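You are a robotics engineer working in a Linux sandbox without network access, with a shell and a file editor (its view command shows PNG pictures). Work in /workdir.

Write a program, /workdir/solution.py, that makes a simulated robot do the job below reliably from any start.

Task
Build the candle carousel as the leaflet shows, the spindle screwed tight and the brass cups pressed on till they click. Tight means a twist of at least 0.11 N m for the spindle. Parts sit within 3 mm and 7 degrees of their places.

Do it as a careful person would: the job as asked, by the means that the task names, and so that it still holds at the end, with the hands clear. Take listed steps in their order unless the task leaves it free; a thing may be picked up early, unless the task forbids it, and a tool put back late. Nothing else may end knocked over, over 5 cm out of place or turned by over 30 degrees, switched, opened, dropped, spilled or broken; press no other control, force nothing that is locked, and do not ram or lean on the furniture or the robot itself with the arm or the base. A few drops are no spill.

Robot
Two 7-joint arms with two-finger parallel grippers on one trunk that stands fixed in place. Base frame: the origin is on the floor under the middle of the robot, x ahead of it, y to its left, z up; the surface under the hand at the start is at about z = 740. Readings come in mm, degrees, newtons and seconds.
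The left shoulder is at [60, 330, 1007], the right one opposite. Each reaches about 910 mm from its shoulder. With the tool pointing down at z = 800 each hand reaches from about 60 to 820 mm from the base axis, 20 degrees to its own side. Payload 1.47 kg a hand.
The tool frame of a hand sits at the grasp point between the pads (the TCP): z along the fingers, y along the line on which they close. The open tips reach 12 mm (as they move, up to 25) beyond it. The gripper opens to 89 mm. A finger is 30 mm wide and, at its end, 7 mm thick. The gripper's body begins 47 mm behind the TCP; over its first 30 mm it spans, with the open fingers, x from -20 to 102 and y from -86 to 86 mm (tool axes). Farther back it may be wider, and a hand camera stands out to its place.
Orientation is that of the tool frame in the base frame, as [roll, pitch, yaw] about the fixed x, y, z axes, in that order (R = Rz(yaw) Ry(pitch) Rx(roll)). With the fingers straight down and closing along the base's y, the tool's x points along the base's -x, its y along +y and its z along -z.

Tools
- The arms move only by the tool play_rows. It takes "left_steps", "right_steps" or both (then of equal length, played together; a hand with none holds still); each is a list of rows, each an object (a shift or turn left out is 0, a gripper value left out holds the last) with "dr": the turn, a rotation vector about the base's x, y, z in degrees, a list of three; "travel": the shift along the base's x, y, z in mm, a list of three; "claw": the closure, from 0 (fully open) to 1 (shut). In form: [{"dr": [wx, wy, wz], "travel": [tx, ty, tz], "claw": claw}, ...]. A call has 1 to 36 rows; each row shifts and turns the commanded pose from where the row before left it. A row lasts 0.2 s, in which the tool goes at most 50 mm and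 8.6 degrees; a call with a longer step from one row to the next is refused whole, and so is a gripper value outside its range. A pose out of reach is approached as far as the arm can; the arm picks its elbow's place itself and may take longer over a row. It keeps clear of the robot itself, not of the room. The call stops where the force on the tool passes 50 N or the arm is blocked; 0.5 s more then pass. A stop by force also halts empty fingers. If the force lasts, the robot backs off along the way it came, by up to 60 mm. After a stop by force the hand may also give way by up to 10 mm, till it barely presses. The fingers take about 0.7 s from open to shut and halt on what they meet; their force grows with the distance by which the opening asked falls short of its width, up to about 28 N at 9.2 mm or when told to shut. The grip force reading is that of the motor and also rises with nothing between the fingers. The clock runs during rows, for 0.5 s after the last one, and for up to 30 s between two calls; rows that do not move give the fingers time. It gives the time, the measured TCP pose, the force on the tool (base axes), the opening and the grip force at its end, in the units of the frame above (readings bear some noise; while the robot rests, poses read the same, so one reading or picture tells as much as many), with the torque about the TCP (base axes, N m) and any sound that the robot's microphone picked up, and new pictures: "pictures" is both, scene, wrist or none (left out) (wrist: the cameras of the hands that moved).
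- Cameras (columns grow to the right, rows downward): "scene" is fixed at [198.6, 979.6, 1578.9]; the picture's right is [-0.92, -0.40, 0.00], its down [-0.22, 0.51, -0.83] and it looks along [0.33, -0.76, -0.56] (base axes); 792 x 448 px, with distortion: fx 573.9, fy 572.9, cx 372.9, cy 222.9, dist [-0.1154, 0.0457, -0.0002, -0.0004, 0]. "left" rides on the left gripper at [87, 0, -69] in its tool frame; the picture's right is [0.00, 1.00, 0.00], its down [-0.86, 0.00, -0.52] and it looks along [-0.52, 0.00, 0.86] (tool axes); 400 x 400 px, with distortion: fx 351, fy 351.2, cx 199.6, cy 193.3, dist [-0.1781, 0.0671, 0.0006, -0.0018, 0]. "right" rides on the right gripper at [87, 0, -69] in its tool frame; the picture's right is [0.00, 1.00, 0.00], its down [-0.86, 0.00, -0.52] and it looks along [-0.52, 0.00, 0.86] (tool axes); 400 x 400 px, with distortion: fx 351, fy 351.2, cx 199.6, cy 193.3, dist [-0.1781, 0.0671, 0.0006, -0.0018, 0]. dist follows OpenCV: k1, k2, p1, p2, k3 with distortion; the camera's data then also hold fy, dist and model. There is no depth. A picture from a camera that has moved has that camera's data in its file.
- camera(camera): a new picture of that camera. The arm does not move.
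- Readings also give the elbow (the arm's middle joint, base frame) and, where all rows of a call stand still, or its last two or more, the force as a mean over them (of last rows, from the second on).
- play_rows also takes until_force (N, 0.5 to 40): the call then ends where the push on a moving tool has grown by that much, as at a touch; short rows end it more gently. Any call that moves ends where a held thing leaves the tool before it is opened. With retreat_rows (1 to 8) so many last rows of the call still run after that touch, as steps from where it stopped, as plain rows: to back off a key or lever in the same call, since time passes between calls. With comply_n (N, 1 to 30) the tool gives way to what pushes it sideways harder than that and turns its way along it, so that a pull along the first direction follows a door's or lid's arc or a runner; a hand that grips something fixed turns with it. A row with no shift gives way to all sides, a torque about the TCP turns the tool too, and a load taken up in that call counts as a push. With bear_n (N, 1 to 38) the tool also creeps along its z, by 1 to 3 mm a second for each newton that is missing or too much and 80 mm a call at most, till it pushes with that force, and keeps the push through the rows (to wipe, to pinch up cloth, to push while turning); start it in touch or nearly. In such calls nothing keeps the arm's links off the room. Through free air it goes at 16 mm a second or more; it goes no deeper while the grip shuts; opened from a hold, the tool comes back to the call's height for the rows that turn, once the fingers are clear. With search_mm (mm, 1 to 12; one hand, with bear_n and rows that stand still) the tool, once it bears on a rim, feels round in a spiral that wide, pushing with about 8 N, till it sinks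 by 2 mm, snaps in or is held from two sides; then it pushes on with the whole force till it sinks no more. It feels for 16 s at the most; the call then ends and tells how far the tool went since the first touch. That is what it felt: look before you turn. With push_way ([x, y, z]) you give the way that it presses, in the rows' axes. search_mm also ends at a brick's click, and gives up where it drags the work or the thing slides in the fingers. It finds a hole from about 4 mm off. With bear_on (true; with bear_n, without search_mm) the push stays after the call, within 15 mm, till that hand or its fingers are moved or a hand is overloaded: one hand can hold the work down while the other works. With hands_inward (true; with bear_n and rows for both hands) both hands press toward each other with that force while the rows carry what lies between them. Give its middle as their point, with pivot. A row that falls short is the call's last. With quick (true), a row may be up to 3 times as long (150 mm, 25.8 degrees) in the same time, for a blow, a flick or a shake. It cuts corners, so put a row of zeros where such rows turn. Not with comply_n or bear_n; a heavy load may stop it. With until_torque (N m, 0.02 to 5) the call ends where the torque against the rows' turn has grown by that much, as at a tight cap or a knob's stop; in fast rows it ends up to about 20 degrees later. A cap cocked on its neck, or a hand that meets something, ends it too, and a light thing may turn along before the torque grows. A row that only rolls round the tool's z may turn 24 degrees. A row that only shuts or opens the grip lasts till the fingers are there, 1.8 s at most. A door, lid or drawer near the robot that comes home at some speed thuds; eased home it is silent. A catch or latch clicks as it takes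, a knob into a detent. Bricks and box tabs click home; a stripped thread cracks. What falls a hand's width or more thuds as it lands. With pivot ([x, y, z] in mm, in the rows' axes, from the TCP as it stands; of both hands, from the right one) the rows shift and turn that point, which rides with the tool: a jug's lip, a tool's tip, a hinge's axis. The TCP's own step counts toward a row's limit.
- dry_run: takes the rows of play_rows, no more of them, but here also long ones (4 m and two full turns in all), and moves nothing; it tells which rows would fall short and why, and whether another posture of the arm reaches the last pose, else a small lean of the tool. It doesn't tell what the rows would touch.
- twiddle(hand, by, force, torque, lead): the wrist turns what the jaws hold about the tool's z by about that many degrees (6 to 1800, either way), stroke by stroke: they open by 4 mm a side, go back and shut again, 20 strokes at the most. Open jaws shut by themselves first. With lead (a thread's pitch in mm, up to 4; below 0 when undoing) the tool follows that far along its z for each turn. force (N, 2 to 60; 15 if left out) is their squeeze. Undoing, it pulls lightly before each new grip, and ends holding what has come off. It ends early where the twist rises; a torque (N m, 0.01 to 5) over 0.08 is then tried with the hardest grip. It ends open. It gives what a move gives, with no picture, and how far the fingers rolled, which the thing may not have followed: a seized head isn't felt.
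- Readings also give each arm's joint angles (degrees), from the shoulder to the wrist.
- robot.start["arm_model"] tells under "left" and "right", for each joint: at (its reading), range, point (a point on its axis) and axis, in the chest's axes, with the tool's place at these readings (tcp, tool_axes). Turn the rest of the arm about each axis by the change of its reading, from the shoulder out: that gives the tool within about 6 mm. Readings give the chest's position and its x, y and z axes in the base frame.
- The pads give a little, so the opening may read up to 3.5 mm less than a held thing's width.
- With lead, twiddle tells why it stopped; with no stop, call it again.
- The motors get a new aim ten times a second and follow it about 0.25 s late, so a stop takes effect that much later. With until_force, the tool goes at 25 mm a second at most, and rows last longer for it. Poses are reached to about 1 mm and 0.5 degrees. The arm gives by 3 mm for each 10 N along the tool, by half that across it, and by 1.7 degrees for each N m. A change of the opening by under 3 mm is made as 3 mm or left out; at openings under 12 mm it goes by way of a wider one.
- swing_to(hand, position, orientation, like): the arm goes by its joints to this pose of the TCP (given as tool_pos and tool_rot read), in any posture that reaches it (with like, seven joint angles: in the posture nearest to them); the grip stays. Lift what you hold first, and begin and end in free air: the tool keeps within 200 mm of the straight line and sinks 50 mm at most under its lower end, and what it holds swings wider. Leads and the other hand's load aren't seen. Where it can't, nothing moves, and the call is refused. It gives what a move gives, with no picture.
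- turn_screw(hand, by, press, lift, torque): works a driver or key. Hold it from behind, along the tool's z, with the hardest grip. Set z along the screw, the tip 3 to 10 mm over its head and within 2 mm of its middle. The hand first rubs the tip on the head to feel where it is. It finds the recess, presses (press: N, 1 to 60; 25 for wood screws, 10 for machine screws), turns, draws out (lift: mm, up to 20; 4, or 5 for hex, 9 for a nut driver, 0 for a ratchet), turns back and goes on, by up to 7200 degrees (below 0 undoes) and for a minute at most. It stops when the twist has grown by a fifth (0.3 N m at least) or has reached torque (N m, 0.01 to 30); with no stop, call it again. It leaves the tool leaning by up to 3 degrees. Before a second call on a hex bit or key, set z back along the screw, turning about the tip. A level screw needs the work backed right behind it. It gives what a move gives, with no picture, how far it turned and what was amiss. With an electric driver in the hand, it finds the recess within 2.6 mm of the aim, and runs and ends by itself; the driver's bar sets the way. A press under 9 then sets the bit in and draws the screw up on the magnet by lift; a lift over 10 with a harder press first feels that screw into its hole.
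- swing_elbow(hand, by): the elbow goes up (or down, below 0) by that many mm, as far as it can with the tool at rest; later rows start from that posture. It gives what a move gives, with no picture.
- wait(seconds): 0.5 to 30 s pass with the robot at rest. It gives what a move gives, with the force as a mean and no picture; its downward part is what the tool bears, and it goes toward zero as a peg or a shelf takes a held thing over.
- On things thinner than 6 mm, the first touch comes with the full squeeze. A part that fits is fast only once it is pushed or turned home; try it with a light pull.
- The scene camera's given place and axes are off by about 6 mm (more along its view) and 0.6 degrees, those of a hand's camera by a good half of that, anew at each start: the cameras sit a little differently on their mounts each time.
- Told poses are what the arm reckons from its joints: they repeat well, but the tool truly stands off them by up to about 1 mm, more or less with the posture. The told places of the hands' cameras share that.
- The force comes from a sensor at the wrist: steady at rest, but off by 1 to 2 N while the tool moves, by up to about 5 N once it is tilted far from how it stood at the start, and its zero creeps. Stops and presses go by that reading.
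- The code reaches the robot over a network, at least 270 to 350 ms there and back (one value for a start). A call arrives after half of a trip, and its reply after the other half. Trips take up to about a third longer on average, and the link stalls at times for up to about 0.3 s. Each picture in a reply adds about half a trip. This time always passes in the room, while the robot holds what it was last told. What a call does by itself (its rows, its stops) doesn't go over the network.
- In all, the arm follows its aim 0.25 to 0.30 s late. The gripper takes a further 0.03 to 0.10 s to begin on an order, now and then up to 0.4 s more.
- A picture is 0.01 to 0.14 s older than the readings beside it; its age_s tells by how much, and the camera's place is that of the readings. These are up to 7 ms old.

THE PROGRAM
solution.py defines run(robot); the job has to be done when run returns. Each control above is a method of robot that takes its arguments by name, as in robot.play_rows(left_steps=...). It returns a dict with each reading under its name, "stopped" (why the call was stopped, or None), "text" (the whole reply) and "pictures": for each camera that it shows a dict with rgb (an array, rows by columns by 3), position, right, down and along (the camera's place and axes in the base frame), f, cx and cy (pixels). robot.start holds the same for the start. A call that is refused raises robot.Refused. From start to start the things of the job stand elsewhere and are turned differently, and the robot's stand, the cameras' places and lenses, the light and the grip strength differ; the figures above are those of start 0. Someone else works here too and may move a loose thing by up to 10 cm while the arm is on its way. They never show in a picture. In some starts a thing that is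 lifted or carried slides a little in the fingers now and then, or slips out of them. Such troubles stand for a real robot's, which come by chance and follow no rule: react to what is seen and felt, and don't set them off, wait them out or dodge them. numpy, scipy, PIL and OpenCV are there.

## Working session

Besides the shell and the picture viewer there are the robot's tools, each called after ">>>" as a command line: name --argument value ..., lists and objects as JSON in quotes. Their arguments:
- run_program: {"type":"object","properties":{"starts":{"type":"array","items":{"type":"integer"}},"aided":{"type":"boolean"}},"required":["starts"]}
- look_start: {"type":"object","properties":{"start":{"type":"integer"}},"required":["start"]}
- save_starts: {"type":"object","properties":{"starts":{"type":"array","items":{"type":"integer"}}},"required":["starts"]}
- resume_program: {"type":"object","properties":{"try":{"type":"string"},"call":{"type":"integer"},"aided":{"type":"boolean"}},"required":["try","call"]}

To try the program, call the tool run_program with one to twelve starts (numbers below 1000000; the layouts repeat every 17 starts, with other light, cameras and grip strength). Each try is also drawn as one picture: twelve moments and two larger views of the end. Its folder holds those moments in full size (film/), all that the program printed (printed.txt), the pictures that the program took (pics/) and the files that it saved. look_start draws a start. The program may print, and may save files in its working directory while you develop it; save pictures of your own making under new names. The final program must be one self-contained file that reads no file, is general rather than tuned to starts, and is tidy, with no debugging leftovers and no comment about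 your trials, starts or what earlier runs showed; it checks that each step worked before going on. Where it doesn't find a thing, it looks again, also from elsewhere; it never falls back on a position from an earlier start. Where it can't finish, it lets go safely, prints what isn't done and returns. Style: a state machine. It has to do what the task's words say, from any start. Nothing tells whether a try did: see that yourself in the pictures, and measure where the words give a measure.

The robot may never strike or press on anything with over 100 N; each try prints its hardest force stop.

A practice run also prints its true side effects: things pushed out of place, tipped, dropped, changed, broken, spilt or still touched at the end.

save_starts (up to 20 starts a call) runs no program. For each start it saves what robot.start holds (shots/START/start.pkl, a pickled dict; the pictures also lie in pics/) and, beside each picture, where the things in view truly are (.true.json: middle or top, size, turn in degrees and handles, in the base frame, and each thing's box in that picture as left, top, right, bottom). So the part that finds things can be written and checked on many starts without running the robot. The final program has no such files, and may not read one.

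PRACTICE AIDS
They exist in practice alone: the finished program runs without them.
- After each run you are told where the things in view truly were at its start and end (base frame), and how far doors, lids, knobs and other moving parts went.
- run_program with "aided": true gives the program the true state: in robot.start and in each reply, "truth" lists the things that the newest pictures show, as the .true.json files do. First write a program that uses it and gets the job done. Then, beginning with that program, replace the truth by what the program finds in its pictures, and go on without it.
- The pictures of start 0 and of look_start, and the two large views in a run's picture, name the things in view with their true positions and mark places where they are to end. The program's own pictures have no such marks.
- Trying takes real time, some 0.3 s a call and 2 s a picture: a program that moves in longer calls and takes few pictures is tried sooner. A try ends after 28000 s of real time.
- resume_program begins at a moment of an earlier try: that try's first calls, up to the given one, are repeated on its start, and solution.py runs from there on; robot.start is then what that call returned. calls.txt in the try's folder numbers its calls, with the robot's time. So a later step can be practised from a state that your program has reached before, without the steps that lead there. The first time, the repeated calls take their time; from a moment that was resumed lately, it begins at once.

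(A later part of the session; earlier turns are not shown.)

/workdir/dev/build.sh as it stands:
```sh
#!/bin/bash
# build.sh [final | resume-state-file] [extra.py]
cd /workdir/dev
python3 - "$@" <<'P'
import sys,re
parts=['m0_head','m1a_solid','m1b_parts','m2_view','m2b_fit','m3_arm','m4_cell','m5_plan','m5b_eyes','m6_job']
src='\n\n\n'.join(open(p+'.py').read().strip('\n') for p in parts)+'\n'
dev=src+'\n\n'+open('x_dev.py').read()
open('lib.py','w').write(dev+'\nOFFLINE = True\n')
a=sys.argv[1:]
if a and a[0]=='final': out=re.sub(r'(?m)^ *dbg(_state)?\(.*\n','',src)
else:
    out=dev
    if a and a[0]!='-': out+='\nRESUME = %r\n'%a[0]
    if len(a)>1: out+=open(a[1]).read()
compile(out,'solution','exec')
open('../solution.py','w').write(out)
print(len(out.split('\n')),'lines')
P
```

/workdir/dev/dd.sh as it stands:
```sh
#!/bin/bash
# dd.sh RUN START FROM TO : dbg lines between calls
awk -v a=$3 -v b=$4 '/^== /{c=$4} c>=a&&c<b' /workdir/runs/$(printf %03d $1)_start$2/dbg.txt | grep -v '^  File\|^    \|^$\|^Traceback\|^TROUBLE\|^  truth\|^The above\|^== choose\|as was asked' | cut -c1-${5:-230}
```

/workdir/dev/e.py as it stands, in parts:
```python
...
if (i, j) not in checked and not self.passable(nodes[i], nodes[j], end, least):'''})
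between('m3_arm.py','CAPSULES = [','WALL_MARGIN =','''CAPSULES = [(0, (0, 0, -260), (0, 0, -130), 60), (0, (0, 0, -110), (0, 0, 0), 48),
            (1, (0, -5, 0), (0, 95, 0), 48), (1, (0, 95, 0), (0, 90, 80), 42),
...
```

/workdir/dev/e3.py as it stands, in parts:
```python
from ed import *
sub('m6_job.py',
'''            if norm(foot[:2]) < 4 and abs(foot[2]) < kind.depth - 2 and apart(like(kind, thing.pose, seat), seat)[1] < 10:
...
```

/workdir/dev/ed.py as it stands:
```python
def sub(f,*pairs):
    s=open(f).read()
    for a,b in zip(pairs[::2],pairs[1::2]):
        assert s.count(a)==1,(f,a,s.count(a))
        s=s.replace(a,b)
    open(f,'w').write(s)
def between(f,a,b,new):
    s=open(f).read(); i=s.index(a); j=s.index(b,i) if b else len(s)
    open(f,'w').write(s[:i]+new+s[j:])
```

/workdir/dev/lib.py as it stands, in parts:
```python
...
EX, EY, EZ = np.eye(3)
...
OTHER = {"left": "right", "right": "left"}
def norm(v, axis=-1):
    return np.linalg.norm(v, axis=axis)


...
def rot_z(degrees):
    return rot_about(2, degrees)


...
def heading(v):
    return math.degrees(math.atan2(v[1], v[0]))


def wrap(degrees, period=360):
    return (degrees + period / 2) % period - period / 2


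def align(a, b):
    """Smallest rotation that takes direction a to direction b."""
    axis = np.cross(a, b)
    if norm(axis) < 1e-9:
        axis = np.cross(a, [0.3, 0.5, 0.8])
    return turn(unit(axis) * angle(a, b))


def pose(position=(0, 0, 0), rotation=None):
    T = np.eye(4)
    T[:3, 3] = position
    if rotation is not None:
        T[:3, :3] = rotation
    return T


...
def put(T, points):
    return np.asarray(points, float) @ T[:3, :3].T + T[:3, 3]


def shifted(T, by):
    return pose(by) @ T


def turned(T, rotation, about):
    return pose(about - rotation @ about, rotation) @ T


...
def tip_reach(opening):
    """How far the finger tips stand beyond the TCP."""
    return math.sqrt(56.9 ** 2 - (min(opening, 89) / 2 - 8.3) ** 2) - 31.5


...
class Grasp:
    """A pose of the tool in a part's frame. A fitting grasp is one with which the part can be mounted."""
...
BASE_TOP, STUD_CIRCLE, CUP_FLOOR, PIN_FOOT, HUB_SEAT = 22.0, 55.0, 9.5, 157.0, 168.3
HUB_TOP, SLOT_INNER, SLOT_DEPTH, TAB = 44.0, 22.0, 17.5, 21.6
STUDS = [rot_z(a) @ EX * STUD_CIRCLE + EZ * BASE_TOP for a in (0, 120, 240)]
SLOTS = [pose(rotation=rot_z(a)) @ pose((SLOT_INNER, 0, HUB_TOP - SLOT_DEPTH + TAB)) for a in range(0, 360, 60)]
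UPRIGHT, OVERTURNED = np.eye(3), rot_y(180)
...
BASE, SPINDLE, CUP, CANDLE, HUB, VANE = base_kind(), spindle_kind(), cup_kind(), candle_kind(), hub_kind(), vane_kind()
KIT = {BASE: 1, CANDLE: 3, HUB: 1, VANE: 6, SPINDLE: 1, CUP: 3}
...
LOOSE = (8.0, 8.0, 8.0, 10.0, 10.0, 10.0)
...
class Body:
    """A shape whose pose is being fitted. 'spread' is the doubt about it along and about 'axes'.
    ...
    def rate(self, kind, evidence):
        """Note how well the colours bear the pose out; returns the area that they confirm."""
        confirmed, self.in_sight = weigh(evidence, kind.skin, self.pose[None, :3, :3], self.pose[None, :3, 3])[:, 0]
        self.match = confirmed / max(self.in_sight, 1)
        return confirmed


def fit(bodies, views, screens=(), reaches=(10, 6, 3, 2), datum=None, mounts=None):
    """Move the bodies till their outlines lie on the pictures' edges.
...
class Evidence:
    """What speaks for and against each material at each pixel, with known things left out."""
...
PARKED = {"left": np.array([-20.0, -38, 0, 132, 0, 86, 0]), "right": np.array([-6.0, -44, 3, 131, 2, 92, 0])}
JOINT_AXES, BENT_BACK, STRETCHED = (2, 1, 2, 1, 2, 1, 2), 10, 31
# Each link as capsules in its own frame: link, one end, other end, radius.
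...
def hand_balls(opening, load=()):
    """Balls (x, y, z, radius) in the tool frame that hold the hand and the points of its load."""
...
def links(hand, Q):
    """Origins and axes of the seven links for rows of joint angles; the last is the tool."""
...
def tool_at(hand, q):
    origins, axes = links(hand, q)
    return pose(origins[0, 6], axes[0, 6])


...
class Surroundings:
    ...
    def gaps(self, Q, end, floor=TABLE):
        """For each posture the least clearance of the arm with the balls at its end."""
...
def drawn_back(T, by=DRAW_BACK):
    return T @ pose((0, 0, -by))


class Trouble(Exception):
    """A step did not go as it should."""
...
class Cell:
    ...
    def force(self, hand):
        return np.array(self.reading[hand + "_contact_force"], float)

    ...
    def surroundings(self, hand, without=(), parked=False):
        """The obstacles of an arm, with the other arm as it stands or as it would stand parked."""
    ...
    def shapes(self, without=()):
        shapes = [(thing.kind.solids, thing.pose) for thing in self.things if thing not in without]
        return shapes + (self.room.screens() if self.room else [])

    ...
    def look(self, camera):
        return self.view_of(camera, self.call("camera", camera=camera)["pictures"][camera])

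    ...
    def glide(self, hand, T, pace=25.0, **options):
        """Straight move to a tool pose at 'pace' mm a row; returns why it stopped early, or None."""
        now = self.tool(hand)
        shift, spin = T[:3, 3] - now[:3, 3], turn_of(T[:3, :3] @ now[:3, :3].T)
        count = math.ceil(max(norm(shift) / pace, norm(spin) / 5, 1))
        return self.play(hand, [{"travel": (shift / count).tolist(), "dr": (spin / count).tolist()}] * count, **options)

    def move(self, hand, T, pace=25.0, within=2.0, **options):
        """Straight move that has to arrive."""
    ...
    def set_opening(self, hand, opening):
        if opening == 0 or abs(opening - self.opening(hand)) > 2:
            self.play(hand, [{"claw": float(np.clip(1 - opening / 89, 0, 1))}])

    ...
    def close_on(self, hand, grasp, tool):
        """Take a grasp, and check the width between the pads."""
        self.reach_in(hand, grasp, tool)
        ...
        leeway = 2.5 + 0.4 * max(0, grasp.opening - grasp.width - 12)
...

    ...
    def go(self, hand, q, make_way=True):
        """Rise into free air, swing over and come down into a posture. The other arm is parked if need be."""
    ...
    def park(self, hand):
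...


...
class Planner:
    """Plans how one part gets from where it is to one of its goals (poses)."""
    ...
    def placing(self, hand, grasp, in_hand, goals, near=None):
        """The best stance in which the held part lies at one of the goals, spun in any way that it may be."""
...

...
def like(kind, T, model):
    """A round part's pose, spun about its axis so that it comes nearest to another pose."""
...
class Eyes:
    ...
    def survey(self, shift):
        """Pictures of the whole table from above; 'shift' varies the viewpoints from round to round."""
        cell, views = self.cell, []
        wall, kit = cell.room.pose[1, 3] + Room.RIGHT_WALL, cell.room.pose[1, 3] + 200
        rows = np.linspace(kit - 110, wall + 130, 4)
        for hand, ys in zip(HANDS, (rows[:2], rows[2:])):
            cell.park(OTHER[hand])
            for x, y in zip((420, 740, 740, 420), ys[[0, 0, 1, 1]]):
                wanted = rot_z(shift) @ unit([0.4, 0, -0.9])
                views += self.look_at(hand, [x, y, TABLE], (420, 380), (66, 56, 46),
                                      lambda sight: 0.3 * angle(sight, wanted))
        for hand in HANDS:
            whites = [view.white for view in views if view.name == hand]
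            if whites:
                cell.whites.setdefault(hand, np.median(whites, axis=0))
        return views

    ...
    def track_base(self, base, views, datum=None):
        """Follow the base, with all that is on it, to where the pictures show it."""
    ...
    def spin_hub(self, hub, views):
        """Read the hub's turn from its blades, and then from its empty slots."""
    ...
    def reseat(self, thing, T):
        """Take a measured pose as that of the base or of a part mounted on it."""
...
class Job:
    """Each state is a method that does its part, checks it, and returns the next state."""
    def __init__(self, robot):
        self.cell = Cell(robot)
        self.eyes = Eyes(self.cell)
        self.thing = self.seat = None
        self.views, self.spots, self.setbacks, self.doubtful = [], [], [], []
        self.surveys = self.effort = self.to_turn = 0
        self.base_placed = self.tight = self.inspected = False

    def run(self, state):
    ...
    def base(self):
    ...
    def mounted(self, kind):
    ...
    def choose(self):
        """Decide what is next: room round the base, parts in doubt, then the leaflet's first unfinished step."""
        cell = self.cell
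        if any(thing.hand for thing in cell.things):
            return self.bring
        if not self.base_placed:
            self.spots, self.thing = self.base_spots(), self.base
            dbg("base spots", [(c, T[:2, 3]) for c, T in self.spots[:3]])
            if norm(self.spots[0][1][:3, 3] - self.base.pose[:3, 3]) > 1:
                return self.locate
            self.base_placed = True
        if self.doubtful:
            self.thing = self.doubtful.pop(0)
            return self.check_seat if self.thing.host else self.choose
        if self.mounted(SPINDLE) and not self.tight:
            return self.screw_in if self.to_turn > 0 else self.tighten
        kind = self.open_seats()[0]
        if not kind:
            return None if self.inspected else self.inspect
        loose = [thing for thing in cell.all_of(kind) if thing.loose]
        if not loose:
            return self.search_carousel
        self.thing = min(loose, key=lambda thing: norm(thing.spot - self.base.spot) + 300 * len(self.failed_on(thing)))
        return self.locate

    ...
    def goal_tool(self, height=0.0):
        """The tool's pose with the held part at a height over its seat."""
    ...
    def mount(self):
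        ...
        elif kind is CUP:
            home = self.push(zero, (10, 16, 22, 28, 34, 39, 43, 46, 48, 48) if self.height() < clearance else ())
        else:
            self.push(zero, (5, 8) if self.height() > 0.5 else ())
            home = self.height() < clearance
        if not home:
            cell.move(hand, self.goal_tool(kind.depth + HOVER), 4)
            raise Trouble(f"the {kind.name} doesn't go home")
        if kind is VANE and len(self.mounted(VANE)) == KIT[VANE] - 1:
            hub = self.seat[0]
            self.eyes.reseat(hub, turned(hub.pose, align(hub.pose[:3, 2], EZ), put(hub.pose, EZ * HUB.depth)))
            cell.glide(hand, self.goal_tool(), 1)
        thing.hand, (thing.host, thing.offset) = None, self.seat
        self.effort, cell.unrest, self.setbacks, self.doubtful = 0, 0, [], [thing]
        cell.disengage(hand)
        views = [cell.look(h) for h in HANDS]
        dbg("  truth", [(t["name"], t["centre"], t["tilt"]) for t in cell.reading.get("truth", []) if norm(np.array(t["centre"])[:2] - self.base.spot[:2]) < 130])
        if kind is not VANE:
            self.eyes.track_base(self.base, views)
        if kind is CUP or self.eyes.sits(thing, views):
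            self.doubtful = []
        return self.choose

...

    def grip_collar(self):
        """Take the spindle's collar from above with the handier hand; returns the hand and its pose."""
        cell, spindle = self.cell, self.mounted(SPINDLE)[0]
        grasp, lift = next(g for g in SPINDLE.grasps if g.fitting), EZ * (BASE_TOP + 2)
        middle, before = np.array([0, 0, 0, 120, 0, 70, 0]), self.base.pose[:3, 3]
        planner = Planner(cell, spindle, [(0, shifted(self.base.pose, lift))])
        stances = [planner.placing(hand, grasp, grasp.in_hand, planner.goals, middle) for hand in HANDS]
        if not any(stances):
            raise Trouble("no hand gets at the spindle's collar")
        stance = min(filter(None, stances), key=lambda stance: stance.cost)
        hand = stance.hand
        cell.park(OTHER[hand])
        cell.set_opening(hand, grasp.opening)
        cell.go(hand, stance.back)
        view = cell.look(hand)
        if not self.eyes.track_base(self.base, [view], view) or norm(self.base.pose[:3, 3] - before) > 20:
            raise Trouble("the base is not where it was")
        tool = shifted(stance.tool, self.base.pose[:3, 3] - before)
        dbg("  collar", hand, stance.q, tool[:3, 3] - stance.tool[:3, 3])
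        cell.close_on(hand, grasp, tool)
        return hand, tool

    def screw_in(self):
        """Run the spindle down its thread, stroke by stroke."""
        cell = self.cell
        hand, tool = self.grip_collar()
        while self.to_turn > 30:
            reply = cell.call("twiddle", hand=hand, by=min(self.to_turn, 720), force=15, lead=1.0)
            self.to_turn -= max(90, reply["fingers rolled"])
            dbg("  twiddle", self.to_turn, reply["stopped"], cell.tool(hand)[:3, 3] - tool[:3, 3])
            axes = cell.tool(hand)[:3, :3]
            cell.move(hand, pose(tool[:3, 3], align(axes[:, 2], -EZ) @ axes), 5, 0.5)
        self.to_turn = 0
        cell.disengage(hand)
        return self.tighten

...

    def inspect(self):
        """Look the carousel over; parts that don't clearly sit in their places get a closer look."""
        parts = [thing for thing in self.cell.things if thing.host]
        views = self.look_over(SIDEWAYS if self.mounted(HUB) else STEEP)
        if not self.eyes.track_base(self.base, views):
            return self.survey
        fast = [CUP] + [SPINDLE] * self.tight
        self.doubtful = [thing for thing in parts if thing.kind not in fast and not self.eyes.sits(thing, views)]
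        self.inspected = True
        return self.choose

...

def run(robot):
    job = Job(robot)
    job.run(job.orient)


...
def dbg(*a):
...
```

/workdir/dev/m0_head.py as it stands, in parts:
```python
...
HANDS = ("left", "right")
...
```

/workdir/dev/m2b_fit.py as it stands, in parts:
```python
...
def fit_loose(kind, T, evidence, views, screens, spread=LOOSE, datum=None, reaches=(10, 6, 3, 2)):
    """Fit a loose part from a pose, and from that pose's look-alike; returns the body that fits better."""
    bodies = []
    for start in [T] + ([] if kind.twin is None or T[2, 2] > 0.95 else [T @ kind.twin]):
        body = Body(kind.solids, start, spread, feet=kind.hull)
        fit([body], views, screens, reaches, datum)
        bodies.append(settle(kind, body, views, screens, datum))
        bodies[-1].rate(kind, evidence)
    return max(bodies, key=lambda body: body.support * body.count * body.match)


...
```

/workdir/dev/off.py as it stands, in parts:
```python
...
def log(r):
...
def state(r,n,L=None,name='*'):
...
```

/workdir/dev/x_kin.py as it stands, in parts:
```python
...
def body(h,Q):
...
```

View /workdir/view/last.png

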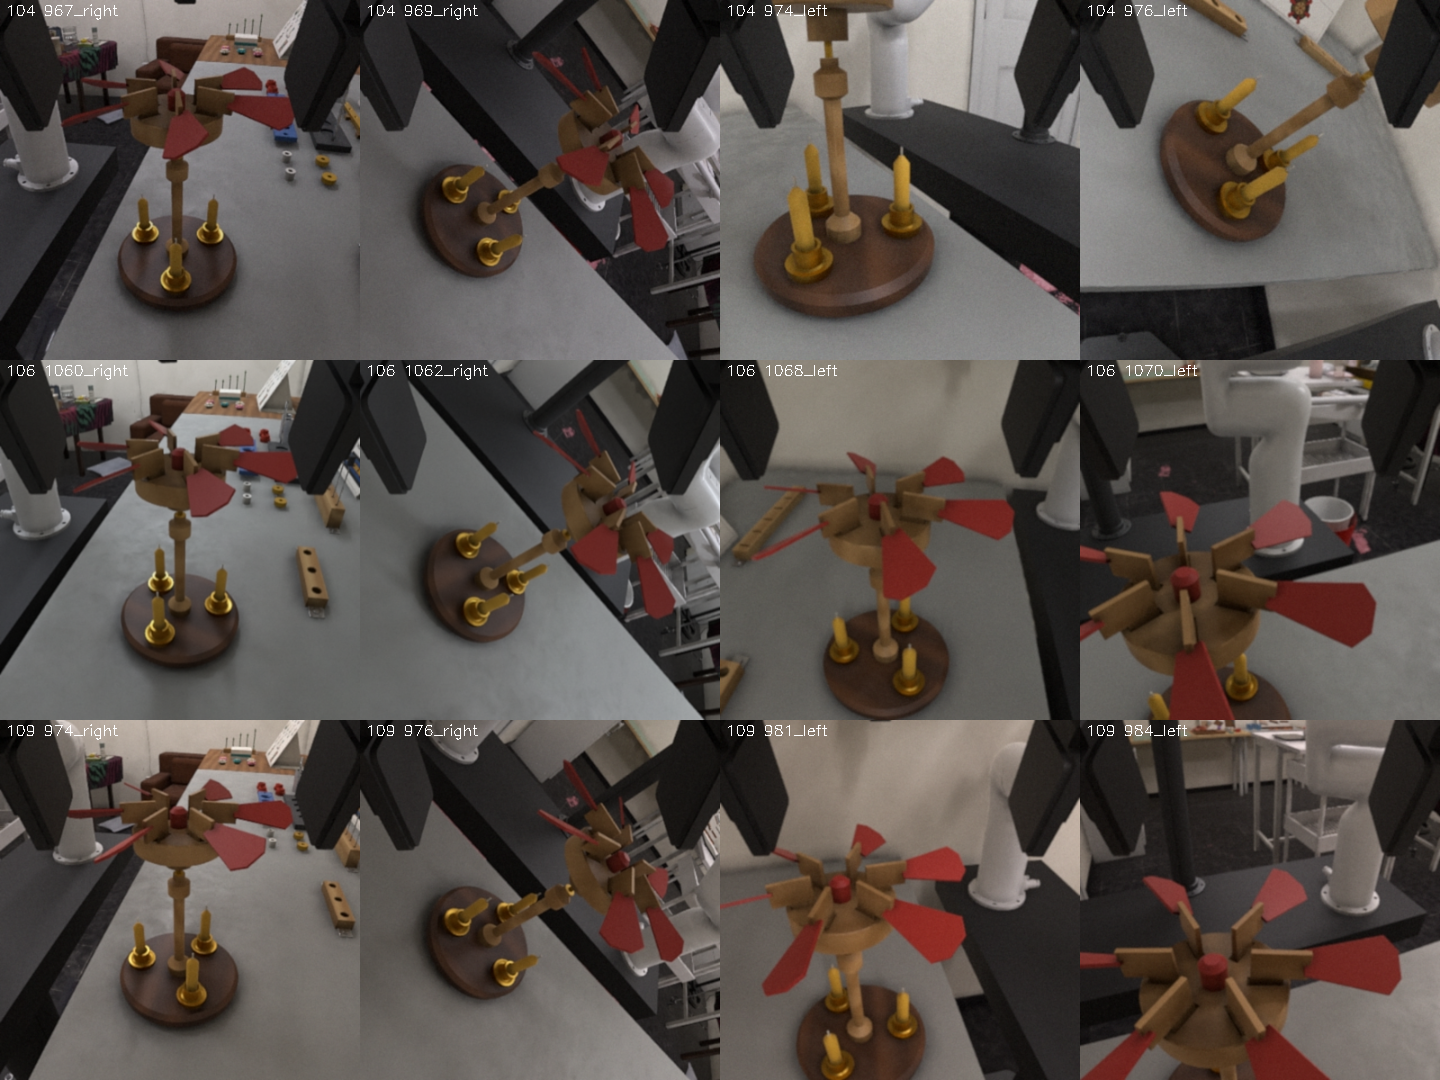

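```bash
cd /workdir/dev; grep -n "candle\|^==" ../runs/025_start106/dbg.txt | awk '/== locate call 325/{exit} {print}' | grep -B1 candle | cut -c1-150 | head -70; ./dd.sh 25 106 443 470 160 | grep -v "search hub" | head -20
```

```text
3:== survey call 0 t 0 real 32 cpu 12 None
4:  refit candle [615.4 200.9 780.1] 0.93 38 0.70 1172.8
5:  refit candle [614.7 250.8 780.4] 0.72 29 0.64 1201.3
6:  refit candle [614.0 300.8 780.8] 0.88 21 0.71 738.3
24:== calibrate call 22 t 49 real 186 cpu 34 None
28:  refit candle [610.6 201.1 775.3] 0.88 38 0.77 1202.3
29:  refit candle [612.1 251.9 775.3] 0.88 29 0.78 1052.6
30:  refit candle [612.5 301.3 775.5] 0.74 23 0.74 770.3
--
61:== locate call 76 t 197 real 426 cpu 64 spindle
62:  refit candle [608.9 195.7 776.7] 0.90 47 0.83 961.5
63:  refit candle [608.6 246.2 775.6] 0.96 46 0.82 930.3
64:  refit candle [609.5 294.7 775.3] 0.88 43 0.66 875.0
--
128:== locate call 188 t 537 real 742 cpu 87 cup
129:  refit candle [609.5 195.0 780.0] 0.65 37 0.82 782.0
132:  search candle [633.7 228.3 755.0] 15 ([613.0 201.7 778.5] 0.84 21 0.76)
--
164:== locate call 233 t 620 real 837 cpu 101 cup
168:  refit candle [609.4 295.0 779.4] 1.00 28 0.75 583.9
== locate call 443 t 1094 real 1467 cpu 241 candle
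  refit candle [469.5 320.4 767.5] 0.79 70 0.52 1300.5
  refit candle [609.2 295.3 779.9] 0.94 15 0.93 303.7
== pick call 450 t 1107 real 1485 cpu 244 candle
pick left 5 5.58 [7.59 9.27 1.58 136.4 -28.6 43.0 -52.0] [-0.03 0.33 -0.94]
  before 0.69 105 0.61 (1.44 7.45)
  in [-0.76 1.23 -0.22] [-0.40 0.80 0.20]
  shut 14.0 14 28.4 [-0.20 0.90 0.20]
  slide [0.00 0.00 0.00]
== bring call 458 t 1124 real 1507 cpu 248 candle
bring 2.57 [44.6 4.17 2.81 137.1 -29.3 45.0 -62.0] [0.23 0.26 -0.94]
   swing dq 6.07 [38.8 -1.20 9.40 135.1 -25.9 51.7 -65.9] [44.8 -1.17 3.33 135.2 -25.8 51.6 -66.1]
== aim call 463 t 1133 real 1518 cpu 249 candle
  held candle 0.74 68 0.61 [1.49 0.89 -0.12] (1.74 1.51)
  host base 0.64 293 [0.09 0.17 -0.08] (0.21 0.13) ([-0.00 0.00 0.00] [1.43 -0.73 -0.72])
  aim [5.34 0.02 1.05] 1.43
  moved [-0.05 0.37 -0.32]
  held candle 0.77 70 0.61 [-0.74 0.20 0.16] (0.78 0.61)
  host base 0.63 285 [0.20 0.17 -0.15] (0.30 0.36) ([0.00 -0.00 0.00] [1.55 -1.23 -0.55])
  aim [0.04 -0.62 -0.44] 1.11
```

```bash
cd /workdir/dev; ./dd.sh 25 110 595 620 200 | grep -v "File\|^   *\^\|^  *return\|^  *raise"; echo ...;  ./dd.sh 25 110 817 830 200 | grep -v "File\|^   *\^"; echo ...; ./dd.sh 25 110 911 972 200 | grep -v "File\|^   *\^\|refit\|search\|seated\|host"
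```

```text
== pick call 595 t 1246 real 1639 cpu 199 vane
pick right 0 21.3 [13.7 53.3 0.04 66.3 -0.81 58.0 14.0] [0.04 -0.00 -1.00]
  before 0.95 190 0.71 (0.18 0.10)
  in [0.35 0.41 0.03] [-0.50 1.00 0.30]
  shut 4.00 4 26.2 [-0.30 1.10 0.20]
  slide [0.00 0.00 0.00]
== bring call 605 t 1267 real 1662 cpu 203 vane
bring 14.2 [48.7 27.6 5.44 73.6 -2.20 76.5 126.0] [0.02 0.04 -1.00]
== aim call 608 t 1274 real 1670 cpu 204 vane
  held vane 0.97 128 0.81 [-7.45 0.72 7.78] (10.8 32.3)
  host hub 0.95 275 [-1.46 1.45 -2.28] (3.07 0.23) ([-0.00 0.00 -0.00] [1.87 -1.32 -0.04])
  aim [-2.76 4.83 -13.6] 32.6
== bring call 613 t 1281 real 1684 cpu 206 vane
== hand_over call 613 t 1281 real 1684 cpu 206 vane
== put_down call 613 t 1281 real 1684 cpu 206 vane
<run_path>.Trouble: the vane has slipped out of the fingers
== recover call 616 t 1291 real 1697 cpu 206 vane
== inspect call 618 t 1294 real 1700 cpu 206 vane
   swing dq 20.1 [21.2 -2.10 2.00 115.5 25.0 63.4 92.4] [1.13 -2.22 21.8 115.4 25.8 63.8 92.0]
   go dq 20.1 gap 103.4 [21.2 -2.10 2.00 115.5 25.0 63.4 92.4] [1.13 -2.22 21.8 115.4 25.8 63.8 92.0]
  host base 0.76 222 [0.03 -0.10 0.67] (0.67 0.75) ([-0.47 -0.30 0.13] [0.02 0.04 0.39])
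  seated candle 0.87 20 0.40 614.4 [-0.22 0.07 -1.32] [0.08 0.13 0.00]
  host base 0.76 221 [-0.32 -0.38 0.53] (0.73 0.05) ([-0.09 -0.49 0.01] [0.14 0.37 0.24])
  seated candle 0.88 29 0.38 1078.3 [0.13 0.30 -1.09] [-0.04 0.01 0.00]
  host spindle 0.93 120 [-0.22 0.02 -0.65] (0.69 0.61) ([-0.18 0.56 -0.93] [0.44 0.81 -0.88])
  seated hub 0.89 129 0.41 8803.4 [-0.86 -0.14 0.60] [0.09 -0.06 -0.00]
  host hub 0.87 129 [1.16 -0.08 0.45] (1.25 1.11) ([-0.73 0.28 -0.49] [-0.89 1.21 -0.40])
  seated vane 0.90 115 0.54 2705.2 [0.79 -0.89 0.23] [0.68 2.40 -1.89]
  host base 0.78 227 [-0.51 0.17 0.32] (0.62 0.05) ([-0.54 -0.48 -0.17] [-0.13 0.38 -0.16])
  seated candle 0.88 28 0.43 993.7 [-0.23 0.10 -0.90] [-0.14 0.38 -0.00]
...
== pick call 817 t 1648 real 2138 cpu 260 vane
pick right 64 30.6 [-6.63 30.6 -7.87 115.8 -82.3 20.0 -12.0] [0.38 -0.50 -0.78]
  before 0.96 336 0.96 (0.18 0.45)
  in [-0.93 -0.65 0.22] [-0.40 0.70 0.70]
  shut 2.50 2.20 24.7 [-0.30 0.50 1.70]
  slide [0.00 0.00 0.00]
== bring call 826 t 1668 real 2163 cpu 266 vane
== hand_over call 826 t 1668 real 2163 cpu 266 vane
meeting 36.6 [562.3 -119.7 976.1] [-0.60 0.78 -0.18] [0.44 -0.46 -0.77] [-2.06 50.0 1.53 67.6 59.4 117.1 146.0] [51.2 11.5 -4.17 116.5 1.24 12.7 -80.0]
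<run_path>.Trouble: the vane has slipped out of the fingers
== recover call 827 t 1671 real 2167 cpu 267 vane
== inspect call 829 t 1674 real 2170 cpu 267 vane
  host base 0.83 248 [-0.19 -0.08 0.35] (0.40 0.13) ([-0.01 0.36 0.03] [0.29 -0.04 -0.12])
  seated candle 0.91 29 0.53 1099.5 [-0.42 0.17 -0.87] [0.17 0.15 -0.00]
  host base 0.84 249 [-0.03 0.31 0.31] (0.44 0.05) ([-0.06 0.35 0.03] [0.50 -0.22 -0.11])
  seated candle 1.00 32 0.46 1117.9 [0.09 0.54 -0.79] [0.31 -0.20 0.00]
  host spindle 0.87 109 [0.23 -0.02 -0.66] (0.70 16.0) ([-0.49 -0.39 -0.74] [0.27 -0.22 -0.48])
  seated hub 0.81 92 0.55 4222.4 [0.34 -0.06 0.93] [-0.53 0.75 0.00]
  host hub 0.83 93 [-0.36 0.50 0.62] (0.87 1.21) ([-0.43 -0.62 -0.21] [1.04 -0.39 0.18])
  seated vane 0.94 99 0.51 2149.0 [0.76 -0.38 0.39] [0.53 2.02 0.70]
  host hub 0.86 94 [-0.94 0.20 0.37] (1.03 0.77) ([0.50 -0.60 -0.51] [1.77 -0.65 -0.43])
  seated vane 0.95 98 0.48 2445.9 [0.89 -0.92 0.39] [0.02 2.62 -1.96]
  host hub 0.87 92 [1.79 -0.82 0.05] (1.97 0.51) ([-1.24 -0.09 -0.66] [0.51 0.37 -0.11])
  seated vane 0.88 71 0.51 2345.3 [0.83 -1.09 0.54] [-0.06 2.06 -2.05]
  host base 0.83 246 [-0.16 0.36 0.11] (0.41 0.04) ([-0.65 0.24 -0.30] [0.32 -0.12 -0.06])
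  seated candle 0.88 21 0.31 717.5 [0.31 0.32 -0.44] [0.22 -0.10 0.00]
  host hub 0.85 90 [-1.21 -0.99 0.14] (1.57 1.51) ([0.17 0.22 -1.10] [1.31 0.70 -0.54])
  seated vane 0.96 107 0.59 2972.4 [0.81 -1.23 0.32] [-0.78 2.40 -2.03]
...
== pick call 911 t 1829 real 2376 cpu 292 vane
pick right 28 26.3 [-10.2 27.0 -6.56 121.1 -59.2 20.3 16.0] [0.24 -0.43 -0.87]
  before 0.96 330 0.98 (0.33 0.17)
  in [0.43 -0.99 0.56] [-0.70 1.10 0.60]
  shut 2.50 2.20 24.1 [-0.60 0.40 2.00]
  slide [0.00 0.00 0.00]
== bring call 920 t 1851 real 2400 cpu 297 vane
== hand_over call 920 t 1851 real 2400 cpu 297 vane
meeting 37.4 [503.1 -102.5 958.8] [-0.61 0.79 -0.03] [0.14 -0.54 -0.83] [2.17 43.8 -2.70 86.1 63.6 117.8 138.0] [54.8 2.68 -9.23 123.3 35.7 28.7 42.0]
<run_path>.Trouble: the vane has slipped out of the fingers
== recover call 921 t 1854 real 2404 cpu 298 vane
== inspect call 923 t 1857 real 2407 cpu 298 vane
== locate call 929 t 1869 real 2421 cpu 302 vane
   swing dq 6.15 [24.4 -7.10 -6.30 101.1 -8.40 94.2 -22.2] [18.2 -7.05 -0.45 101.0 -7.90 94.2 -22.7]
== locate call 936 t 1886 real 2437 cpu 305 vane
== pick call 940 t 1892 real 2444 cpu 306 vane
pick right 74 32.5 [-5.93 29.6 -3.96 113.3 -40.9 48.2 16.0] [-0.13 -0.50 -0.85]
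  before 0.90 309 0.94 (0.68 0.10)
  in [0.61 0.61 0.20] [-0.60 1.10 0.50]
  shut 2.50 2.20 24.5 [-0.50 1.10 0.60]
  slide [0.00 0.00 0.00]
== bring call 950 t 1916 real 2468 cpu 312 vane
== hand_over call 950 t 1916 real 2468 cpu 312 vane
meeting 44.5 [498.9 -161.4 1014.4] [-0.24 0.87 -0.43] [0.70 -0.59 -0.41] [-32.7 12.6 29.6 112.3 53.4 88.0 108.0] [60.7 9.39 -9.03 118.3 -140.6 15.8 22.0]
  held vane 0.86 172 0.44 [0.91 0.15 -2.20] (2.38 1.31)
   swing dq 11.5 [51.3 -1.40 2.20 128.5 -134.8 17.7 16.8] [62.8 -1.42 -9.18 128.7 -134.4 18.1 16.4]
   go dq 11.5 gap 35.2 [51.3 -1.40 2.20 128.5 -134.8 17.7 16.8] [62.8 -1.42 -9.18 128.7 -134.4 18.1 16.4]
  held vane 0.89 250 0.42 [-0.18 -0.20 -1.49] (1.52 0.03)
  in [-0.76 -0.10 -0.55] [-0.90 -0.10 0.60]
  shut 4.00 4 25.3 [-0.90 0.00 0.30]
== bring call 967 t 1948 real 2510 cpu 318 vane
bring 17.4 [5.55 -3.65 23.0 113.9 3.66 69.4 132.0] [-0.01 -0.03 -1.00]
<run_path>.Trouble: the vane has slipped out of the fingers
== recover call 969 t 1955 real 2517 cpu 318 vane
== inspect call 971 t 1958 real 2519 cpu 318 vane
```

```bash
cd /workdir/dev; grep -h "truth" ../runs/02[234]*/dbg.txt | grep -o "beeswax candle ([^)]*) [0-9.]*" | awk '{print $NF}' | sort -n | uniq -c | tail; cat > t1.py <<'EOF'
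from off import *
import lib
out=[]
for r in sorted(glob.glob('/workdir/runs/02[24]_start*')):
    run,st=int(r.split('/')[-1][:3]),int(r.split('start')[1])
    txt=open(r+'/dbg.txt').read()
    import re
    for m in re.finditer(r'== pick call (\d+) .* candle\npick (\w+) (\d+) ([\d.]+)',txt):
        print(run,st,m.groups()) if float(m.group(4))>20 else None
EOF
python3 t1.py
```

```text
    546 0
22 34 ('557', 'left', '10', '35.2')
22 35 ('528', 'left', '30', '96.5')
22 36 ('566', 'right', '31', '92.1')
22 39 ('525', 'left', '32', '90.3')
22 47 ('495', 'right', '30', '89.7')
22 49 ('502', 'right', '15', '27.0')
24 52 ('510', 'left', '5', '20.5')
24 54 ('463', 'left', '12', '24.5')
```

```bash
cd /workdir/dev; cat > t2.py <<'EOF'
from off import *
import lib,re,os
lib.dbg=lambda *a:None
def truth_candle(L,n,spot):
    best=None
    for k in sorted(L):
        if k>n: break
        for t in L[k][2].get('truth',[]):
            if 'candle' in t['name'] and 'cup' not in t['name'] and norm(np.array(t['centre'])-spot)<25: best=t
    return best
def test(r,n):
    L=log(r); job,_=state(r,n,L,'pick'); th=job.thing
    t=truth_candle(L,n,th.spot)
    screens=job.cell.shapes([th]); ev=[Evidence(v,screens) for v in job.views]
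    res=[]
    for T in (th.pose,th.pose@CANDLE.twin):
        b=Body(CANDLE.solids,T,LOOSE,feet=CANDLE.hull); fit([b],job.views,screens); b.rate(CANDLE,ev)
        res.append('%s sup %.2f n %d m %.2f sight %.0f -> %.1f'%(np.round(b.pose[:3,2],2),b.support,b.count,b.match,b.in_sight,b.support*b.count*b.match))
    print(r,n,np.round(th.spot),t and {k:v for k,v in t.items() if k not in('name','box')}); print('   ',res[0]); print('   ',res[1])
    return job
for r,n in [((22,34),557),((22,35),528),((22,36),566),((22,39),525),((22,47),495),((22,49),502),((24,52),510),((24,54),463),((25,106),332),((25,106),356),((25,106),367),((25,106),378),((25,106),403),((25,106),426),((25,106),450)]:
    try: test(r,n)
    except Exception as e: print(r,n,repr(e))
EOF
python3 t2.py
```

```text
(22, 34) 557 [602. 212. 767.] {'centre': [603.0, 214.0, 769.0], 'size': [14.0, 14.0, 65.0], 'yaw': -41.0, 'tilt': 90, 'foot_top_z': [761.0, 777.0]}
    [-0.66 -0.75 -0.  ] sup 0.90 n 87 m 0.73 sight 1493 -> 56.7
    [0.65 0.76 0.01] sup 0.79 n 79 m 0.70 sight 1596 -> 43.6
(22, 35) 528 [700. 289. 747.] {'centre': [697.0, 288.0, 747.0], 'size': [14.0, 14.0, 65.0], 'yaw': -92.0, 'tilt': 90, 'foot_top_z': [737.0, 757.0]}
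    [ 1.   -0.04  0.  ] sup 0.88 n 99 m 0.62 sight 1702 -> 53.4
    [-1.    0.04 -0.01] sup 0.77 n 86 m 0.63 sight 1570 -> 41.8
(22, 36) 566 [733. -53. 747.] {'centre': [735.0, -53.0, 747.0], 'size': [14.0, 14.0, 65.0], 'yaw': -56.0, 'tilt': 90, 'foot_top_z': [738.0, 756.0]}
    [-0.83 -0.56  0.  ] sup 0.89 n 93 m 0.60 sight 1602 -> 49.7
    [ 0.83  0.56 -0.  ] sup 0.83 n 86 m 0.61 sight 1515 -> 44.1
(22, 39) 525 [499. 321. 747.] {'centre': [502.0, 321.0, 747.0], 'size': [14.0, 14.0, 65.0], 'yaw': -92.0, 'tilt': 90, 'foot_top_z': [740.0, 754.0]}
    [-1.    0.05  0.  ] sup 0.78 n 88 m 0.52 sight 1748 -> 35.4
    [ 1.   -0.04  0.01] sup 0.61 n 69 m 0.53 sight 1621 -> 22.5
(22, 47) 495 [628. -41. 746.] {'centre': [623.0, -41.0, 747.0], 'size': [14.0, 14.0, 65.0], 'yaw': 90.0, 'tilt': 90, 'foot_top_z': [739.0, 755.0]}
    [ 1.    0.01 -0.  ] sup 0.86 n 89 m 0.65 sight 1657 -> 49.5
    [-1.   -0.02 -0.  ] sup 0.77 n 82 m 0.62 sight 1520 -> 39.2
(22, 49) 502 [544. 240. 746.] {'centre': [547.0, 239.0, 747.0], 'size': [14.0, 14.0, 65.0], 'yaw': -103.0, 'tilt': 90, 'foot_top_z': [739.0, 755.0]}
    [-0.97  0.23 -0.  ] sup 0.80 n 88 m 0.60 sight 1712 -> 42.1
    [ 0.98 -0.2   0.04] sup 0.58 n 64 m 0.39 sight 1545 -> 14.5
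(24, 52) 510 [609. 296. 780.] {'centre': [610.0, 295.0, 777.0], 'size': [14.0, 14.0, 65.0], 'yaw': -90.0, 'tilt': 0, 'foot_top_z': [745.0, 810.0]}
    [-0.  0.  1.] sup 0.89 n 48 m 0.82 sight 970 -> 35.0
    [-0. -0. -1.] sup 0.96 n 54 m 0.78 sight 1007 -> 40.6
(24, 54) 463 [559. 242. 747.] {'centre': [562.0, 241.0, 747.0], 'size': [14.0, 14.0, 65.0], 'yaw': -131.0, 'tilt': 90, 'foot_top_z': [739.0, 756.0]}
    [-0.75  0.66  0.01] sup 0.92 n 95 m 0.78 sight 1544 -> 68.7
    [ 0.75 -0.66 -0.  ] sup 0.83 n 86 m 0.74 sight 1666 -> 53.1
(25, 106) 332 [609. 195. 769.] None
    [ 0.   -0.01 -1.  ] sup 0.98 n 57 m 0.77 sight 1045 -> 43.0
    [-0. -0.  1.] sup 0.89 n 51 m 0.80 sight 983 -> 36.5
(25, 106) 356 [470. 320. 763.] None
    [ 0.01 -0.01 -1.  ] sup 0.79 n 69 m 0.58 sight 1330 -> 31.7
    [-0.    0.01  1.  ] sup 0.76 n 68 m 0.59 sight 1302 -> 30.6
(25, 106) 367 [469. 320. 763.] None
    [-0.01  0.01 -1.  ] sup 0.66 n 54 m 0.55 sight 1242 -> 19.7
    [ 0.01 -0.    1.  ] sup 0.64 n 53 m 0.47 sight 1162 -> 15.9
(25, 106) 378 [470. 319. 763.] None
    [-0. -0. -1.] sup 0.78 n 70 m 0.60 sight 1344 -> 32.5
    [-0.    0.01  1.  ] sup 0.76 n 69 m 0.60 sight 1312 -> 31.2
(25, 106) 403 [504. 321. 763.] None
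    [-0.01  0.01 -1.  ] sup 0.81 n 73 m 0.54 sight 1340 -> 31.8
    [ 0.01 -0.01  1.  ] sup 0.66 n 60 m 0.53 sight 1299 -> 20.8
(25, 106) 426 [504. 319. 763.] None
    [ 0.  0. -1.] sup 0.83 n 75 m 0.63 sight 1350 -> 39.2
    [-0.01  0.    1.  ] sup 0.76 n 69 m 0.59 sight 1291 -> 30.8
(25, 106) 450 [468. 321. 774.] None
    [-0.01  0.02  1.  ] sup 0.69 n 62 m 0.51 sight 1301 -> 21.6
    [ 0.02 -0.02 -1.  ] sup 0.74 n 65 m 0.56 sight 1341 -> 27.1
```

```bash
cd /workdir/dev; cat > e4.py <<'EOF'
from ed import *
sub('m2b_fit.py',
'''    """Fit a loose part from a pose, and from that pose's look-alike; returns the body that fits better."""
''','''    """Fit a loose part from a pose, and from that pose's look-alike.

    Returns the body that fits better, unless that one would have to balance on its tip.
    """
''',
'''    return max(bodies, key=lambda body: body.support * body.count * body.match)
''','''    return max(bodies, key=lambda body: (body.pose[2, 2] > -0.97, body.support * body.count * body.match))
''')
EOF
python3 e4.py; ./build.sh -; ./dd.sh 25 108 46 62 170 | grep -v "File\|^   *\^"; ./dd.sh 25 109 632 672 170 | grep -v "File\|^   *\^\|seated\|host"; python3 - <<'EOF'
import sys; sys.path.insert(0,'/workdir/dev')
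from off import *
for h in HANDS: print(h,tool_at(h,PARKED[h]).round(2), links(h,PARKED[h])[0].round())
EOF
```

```text
2667 lines
base spots ((6.00 [400.0 -15.0]) (6.01 [415.0 -15.0]) (6.23 [430.0 -15.0]))
== locate call 46 t 121 real 334 cpu 55 base
  search hub [500.5 -68.4 755.0] 20 None
  search hub [439.1 -50.1 755.0] 8 None
  search spindle [500.5 -68.4 755.0] 20 None
== pick call 51 t 140 real 355 cpu 57 base
pick right 0 10.0 [31.7 22.9 -1.50 118.7 0.95 38.4 -136.0] [-0.00 0.00 -1.00]
  before 0.84 436 0.85 (0.76 0.28)
  in [-0.16 0.62 0.18] [0.10 0.00 -0.10]
  shut 0.00 6 22.3 [0.20 0.00 -0.20]
<run_path>.Trouble: the right hand shut to 0 mm on a width of 6 mm
== recover call 58 t 166 real 427 cpu 69 base
== inspect call 60 t 170 real 429 cpu 69 base
== mount call 632 t 1282 real 1620 cpu 205 vane
  touch True -0.97 [0.20 0.30 0.20] [0.10 0.50 -0.40]
== locate call 638 t 1290 real 1632 cpu 206 vane
  refit vane [822.9 -92.0 753.7] 0.97 199 0.79 3547.6
== pick call 645 t 1306 real 1649 cpu 209 vane
pick right 891 127.0 [18.7 61.1 4.99 69.2 -72.0 19.3 84.0] [0.70 -0.01 -0.71]
  before 0.96 332 0.87 (1.25 0.27)
  in [-0.45 0.18 -0.34] [-0.60 0.20 -0.30]
  shut 0.00 19.8 22.1 [-0.20 0.10 2.10]
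<run_path>.Trouble: the right hand shut to 0 mm on a width of 19.8 mm
== recover call 655 t 1323 real 1664 cpu 210 vane
== inspect call 657 t 1326 real 1667 cpu 210 vane
== locate call 664 t 1339 real 1687 cpu 214 vane
  refit vane [724.7 -325.3 754.4] 0.92 184 0.87 3280.5
  refit vane [669.2 -448.0 754.7] 0.97 147 0.82 2674.6
  refit vane [840.5 -363.3 754.9] 0.88 61 0.88 1051.5
== pick call 671 t 1357 real 1705 cpu 216 vane
pick right 14 52.3 [-2.96 48.2 -3.06 80.9 32.1 49.7 90.0] [0.13 0.36 -0.92]
  before 0.84 309 0.96 (2.12 0.45)
  in [-0.32 -0.28 0.28] [0.20 0.50 0.20]
  shut 2.50 2.20 24.3 [0.10 -0.30 3.20]
  slide [0.00 0.00 0.00]
left [[ 9.40000e-01  3.40000e-01 -0.00000e+00  3.26920e+02]
 [ 3.40000e-01 -9.40000e-01 -0.00000e+00  4.27150e+02]
 [-0.00000e+00 -0.00000e+00 -1.00000e+00  1.07683e+03]
 [ 0.00000e+00  0.00000e+00  0.00000e+00  1.00000e+00]] [[[  60.  330. 1007.]
  [  60.  330. 1007.]
  [ -71.  282. 1270.]
  [ -71.  282. 1270.]
  [ 256.  401. 1324.]
  [ 256.  401. 1324.]
  [ 327.  427. 1077.]]]
right [[ 1.00000e+00 -7.00000e-02  2.00000e-02  3.12810e+02]
 [-7.00000e-02 -1.00000e+00 -0.00000e+00 -3.34720e+02]
 [ 2.00000e-02  0.00000e+00 -1.00000e+00  1.10372e+03]
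 [ 0.00000e+00  0.00000e+00  0.00000e+00  1.00000e+00]] [[[  60. -330. 1007.]
  [  60. -330. 1007.]
  [-105. -310. 1254.]
  [-105. -310. 1254.]
  [ 233. -329. 1349.]
  [ 233. -329. 1349.]
  [ 313. -335. 1104.]]]
```

```bash
cd /workdir/dev; cp m6_job.py bak7/m6_job_tidy.py; cat > e5.py <<'EOF'
from ed import *
f='m6_job.py'
sub(f,
'''        self.base_placed = self.tight = self.inspected = False
''','''        self.base_placed = self.tight = self.levelled = self.inspected = False
''',
'''        if not kind:
            return None if self.inspected else self.inspect
''','''        if not kind:
            return self.level if not self.levelled else None if self.inspected else self.inspect
''',
'''        if kind is VANE and len(self.mounted(VANE)) == KIT[VANE] - 1:
            hub = self.seat[0]
            self.eyes.reseat(hub, turned(hub.pose, align(hub.pose[:3, 2], EZ), put(hub.pose, EZ * HUB.depth)))
            cell.glide(hand, self.goal_tool(), 1)
''','',
'''        self.effort, cell.unrest, self.setbacks, self.doubtful = 0, 0, [], [thing]
''','''        self.effort, cell.unrest, self.setbacks, self.doubtful, self.levelled = 0, 0, [], [thing], False
''')
between(f,'    def grip_collar(self):','    def screw_in(self):','''    def stand_over(self, thing, grasp, T):
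        """Bring the handier hand over a mounted part at a pose, ready for a grasp. Returns the stance."""
        cell, planner = self.cell, Planner(self.cell, thing, [(0, T)])
        stances = [planner.placing(hand, grasp, grasp.in_hand, planner.goals, MIDWAY) for hand in HANDS]
        if not any(stances):
            raise Trouble(f"no hand gets at the {thing.kind.name}")
        stance = min(filter(None, stances), key=lambda stance: stance.cost)
        cell.park(OTHER[stance.hand])
        cell.set_opening(stance.hand, grasp.opening)
        cell.go(stance.hand, stance.back)
        return stance

    def grip_collar(self):
        """Take the spindle's collar from above; returns the hand and its pose."""
        cell, grasp, before = self.cell, next(g for g in SPINDLE.grasps if g.fitting), self.base.pose[:3, 3]
        stance = self.stand_over(self.mounted(SPINDLE)[0], grasp, shifted(self.base.pose, EZ * (BASE_TOP + 2)))
        view = cell.look(stance.hand)
        if not self.eyes.track_base(self.base, [view], view) or norm(self.base.pose[:3, 3] - before) > 20:
            raise Trouble("the base is not where it was")
        tool = shifted(stance.tool, self.base.pose[:3, 3] - before)
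        dbg("  collar", stance.hand, stance.q, tool[:3, 3] - stance.tool[:3, 3])
        cell.close_on(stance.hand, grasp, tool)
        return stance.hand, tool

''')
sub(f,'''    def inspect(self):
''','''    def level(self):
        """Rest each finger tip on the roots of two vanes, which sets the rotor square on its pin."""
        cell, hub = self.cell, self.mounted(HUB)[0]
        self.levelled, self.inspected = True, False
        square = turned(hub.pose, align(hub.pose[:3, 2], EZ), put(hub.pose, EZ * HUB.depth))
        rest = Grasp(pose(EZ * (ROOT_TOP + tip_reach(36) + 8), OVERTURNED), 36, 0, False, 0)
        stance = self.stand_over(hub, rest, square)
        if not self.eyes.spin_hub(hub, [cell.look(stance.hand)]):
            raise Trouble("the rotor doesn't show below the hand")
        spin = wrap(heading(hub.pose[:, 0]) - heading(stance.tool[:, 0]), 60)
        tool = turned(stance.tool, rot_z(spin), stance.tool[:3, 3])
        cell.move(stance.hand, tool, 12, 0.3)
        cell.glide(stance.hand, shifted(tool, EZ * -12), 0.7, until_force=3)
        dbg("  level", stance.hand, spin, (cell.tool(stance.hand) - tool)[:3, 3], cell.force(stance.hand), cell.reading["stopped"])
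        cell.glide(stance.hand, tool, 1)
        cell.move(stance.hand, drawn_back(tool), 12)
        self.eyes.reseat(hub, like(HUB, square, hub.pose))
        return self.inspect

    def inspect(self):
''',
'''        for hand in HANDS:
            with contextlib.suppress(Trouble):
                cell.park(hand)
''','''        for hand in HANDS:
            with contextlib.suppress(Trouble):
                cell.go(hand, ASIDE[hand])
''')
sub('m1b_parts.py','''HUB_TOP, SLOT_INNER, SLOT_DEPTH, TAB = 44.0, 22.0, 17.5, 21.6
''','''HUB_TOP, SLOT_INNER, SLOT_DEPTH, TAB, ROOT_TOP = 44.0, 22.0, 17.5, 21.6, 69.8
''')
sub('m3_arm.py','''JOINT_AXES, BENT_BACK''','''ASIDE = {"left": np.array([-70.0, -38, 0, 132, 0, 86, 0]), "right": PARKED["right"]}
MIDWAY = np.array([0.0, 0, 0, 120, 0, 70, 0])
JOINT_AXES, BENT_BACK''')
sub('x_dev.py','''def run(robot):
''','''_inspect = Job.inspect
def inspect(self):
    out = _inspect(self)
    dbg("  truth", [(t["name"], t["centre"], t["tilt"]) for t in self.cell.reading.get("truth", []) if "rotor" in t["name"]])
    return out
Job.inspect = inspect
def run(robot):
''')
EOF
python3 e5.py; ./build.sh -; ls ../runs/025_start103/state_09* ../runs/025_start103/state_08[89]*; cat > t3.py <<'EOF'
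from off import *
import lib
for r,n in (((25,103),903),):
    L=log(r); job,_=state(r,n,L,'inspect'); cell=job.cell; hub=job.mounted(HUB)[0]
    print(hub.pose.round(3))
    square = turned(hub.pose, align(hub.pose[:3, 2], EZ), put(hub.pose, EZ * HUB.depth))
    rest = Grasp(pose(EZ * (ROOT_TOP + tip_reach(36) + 8), OVERTURNED), 36, 0, False, 0)
    planner=Planner(cell,hub,[(0,square)])
    for h in HANDS:
        s=planner.placing(h,rest,rest.in_hand,planner.goals,MIDWAY); print(h,s and (s.cost,s.q.round(),s.tool.round(2)))
    print(cell.surroundings('left').gaps(ASIDE['left'],hand_balls(89)))
EOF
python3 t3.py
```

```text
2692 lines
../runs/025_start103/state_0895_mount.pkl
../runs/025_start103/state_0903_inspect.pkl
[[ 8.13000e-01  5.79000e-01 -5.90000e-02  3.76756e+02]
 [-5.79000e-01  8.15000e-01  1.40000e-02  2.14085e+02]
 [ 5.60000e-02  2.30000e-02  9.98000e-01  9.32398e+02]
 [ 0.00000e+00  0.00000e+00  0.00000e+00  1.00000e+00]]
left (np.float64(6.571747479902961), array([ 18., -28.,   1., 132.,   1.,  76.,   4.]), array([[ 9.60000e-01, -2.70000e-01,  0.00000e+00,  3.75480e+02],
       [-2.70000e-01, -9.60000e-01, -0.00000e+00,  2.14390e+02],
       [ 0.00000e+00,  0.00000e+00, -1.00000e+00,  1.03473e+03],
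       [ 0.00000e+00,  0.00000e+00,  0.00000e+00,  1.00000e+00]]))
right (np.float64(13.562153112568698), array([63., 34., -5., 59.,  3., 87., -6.]), array([[ 4.30000e-01,  9.00000e-01, -0.00000e+00,  3.75480e+02],
       [ 9.00000e-01, -4.30000e-01, -0.00000e+00,  2.14390e+02],
       [-0.00000e+00,  0.00000e+00, -1.00000e+00,  1.03473e+03],
       [ 0.00000e+00,  0.00000e+00,  0.00000e+00,  1.00000e+00]]))
[33.53819636]
```

```bash
cd /workdir/dev; ./build.sh /workdir/runs/025_start103/state_0903_inspect.pkl; tail -3 ../runs/025_start103/calls.txt; sed -n 900,906p ../runs/025_start103/calls.txt | cut -c1-150
```

```text
2694 lines
914 1852.2 s swing_to
915 1852.5 s camera
916 1858.9 s swing_to
900 1828.5 s play_rows
901 1830.3 s play_rows
902 1830.6 s camera
903 1831.1 s camera
904 1834.7 s swing_to
905 1836.0 s swing_to
906 1838.2 s swing_to
```

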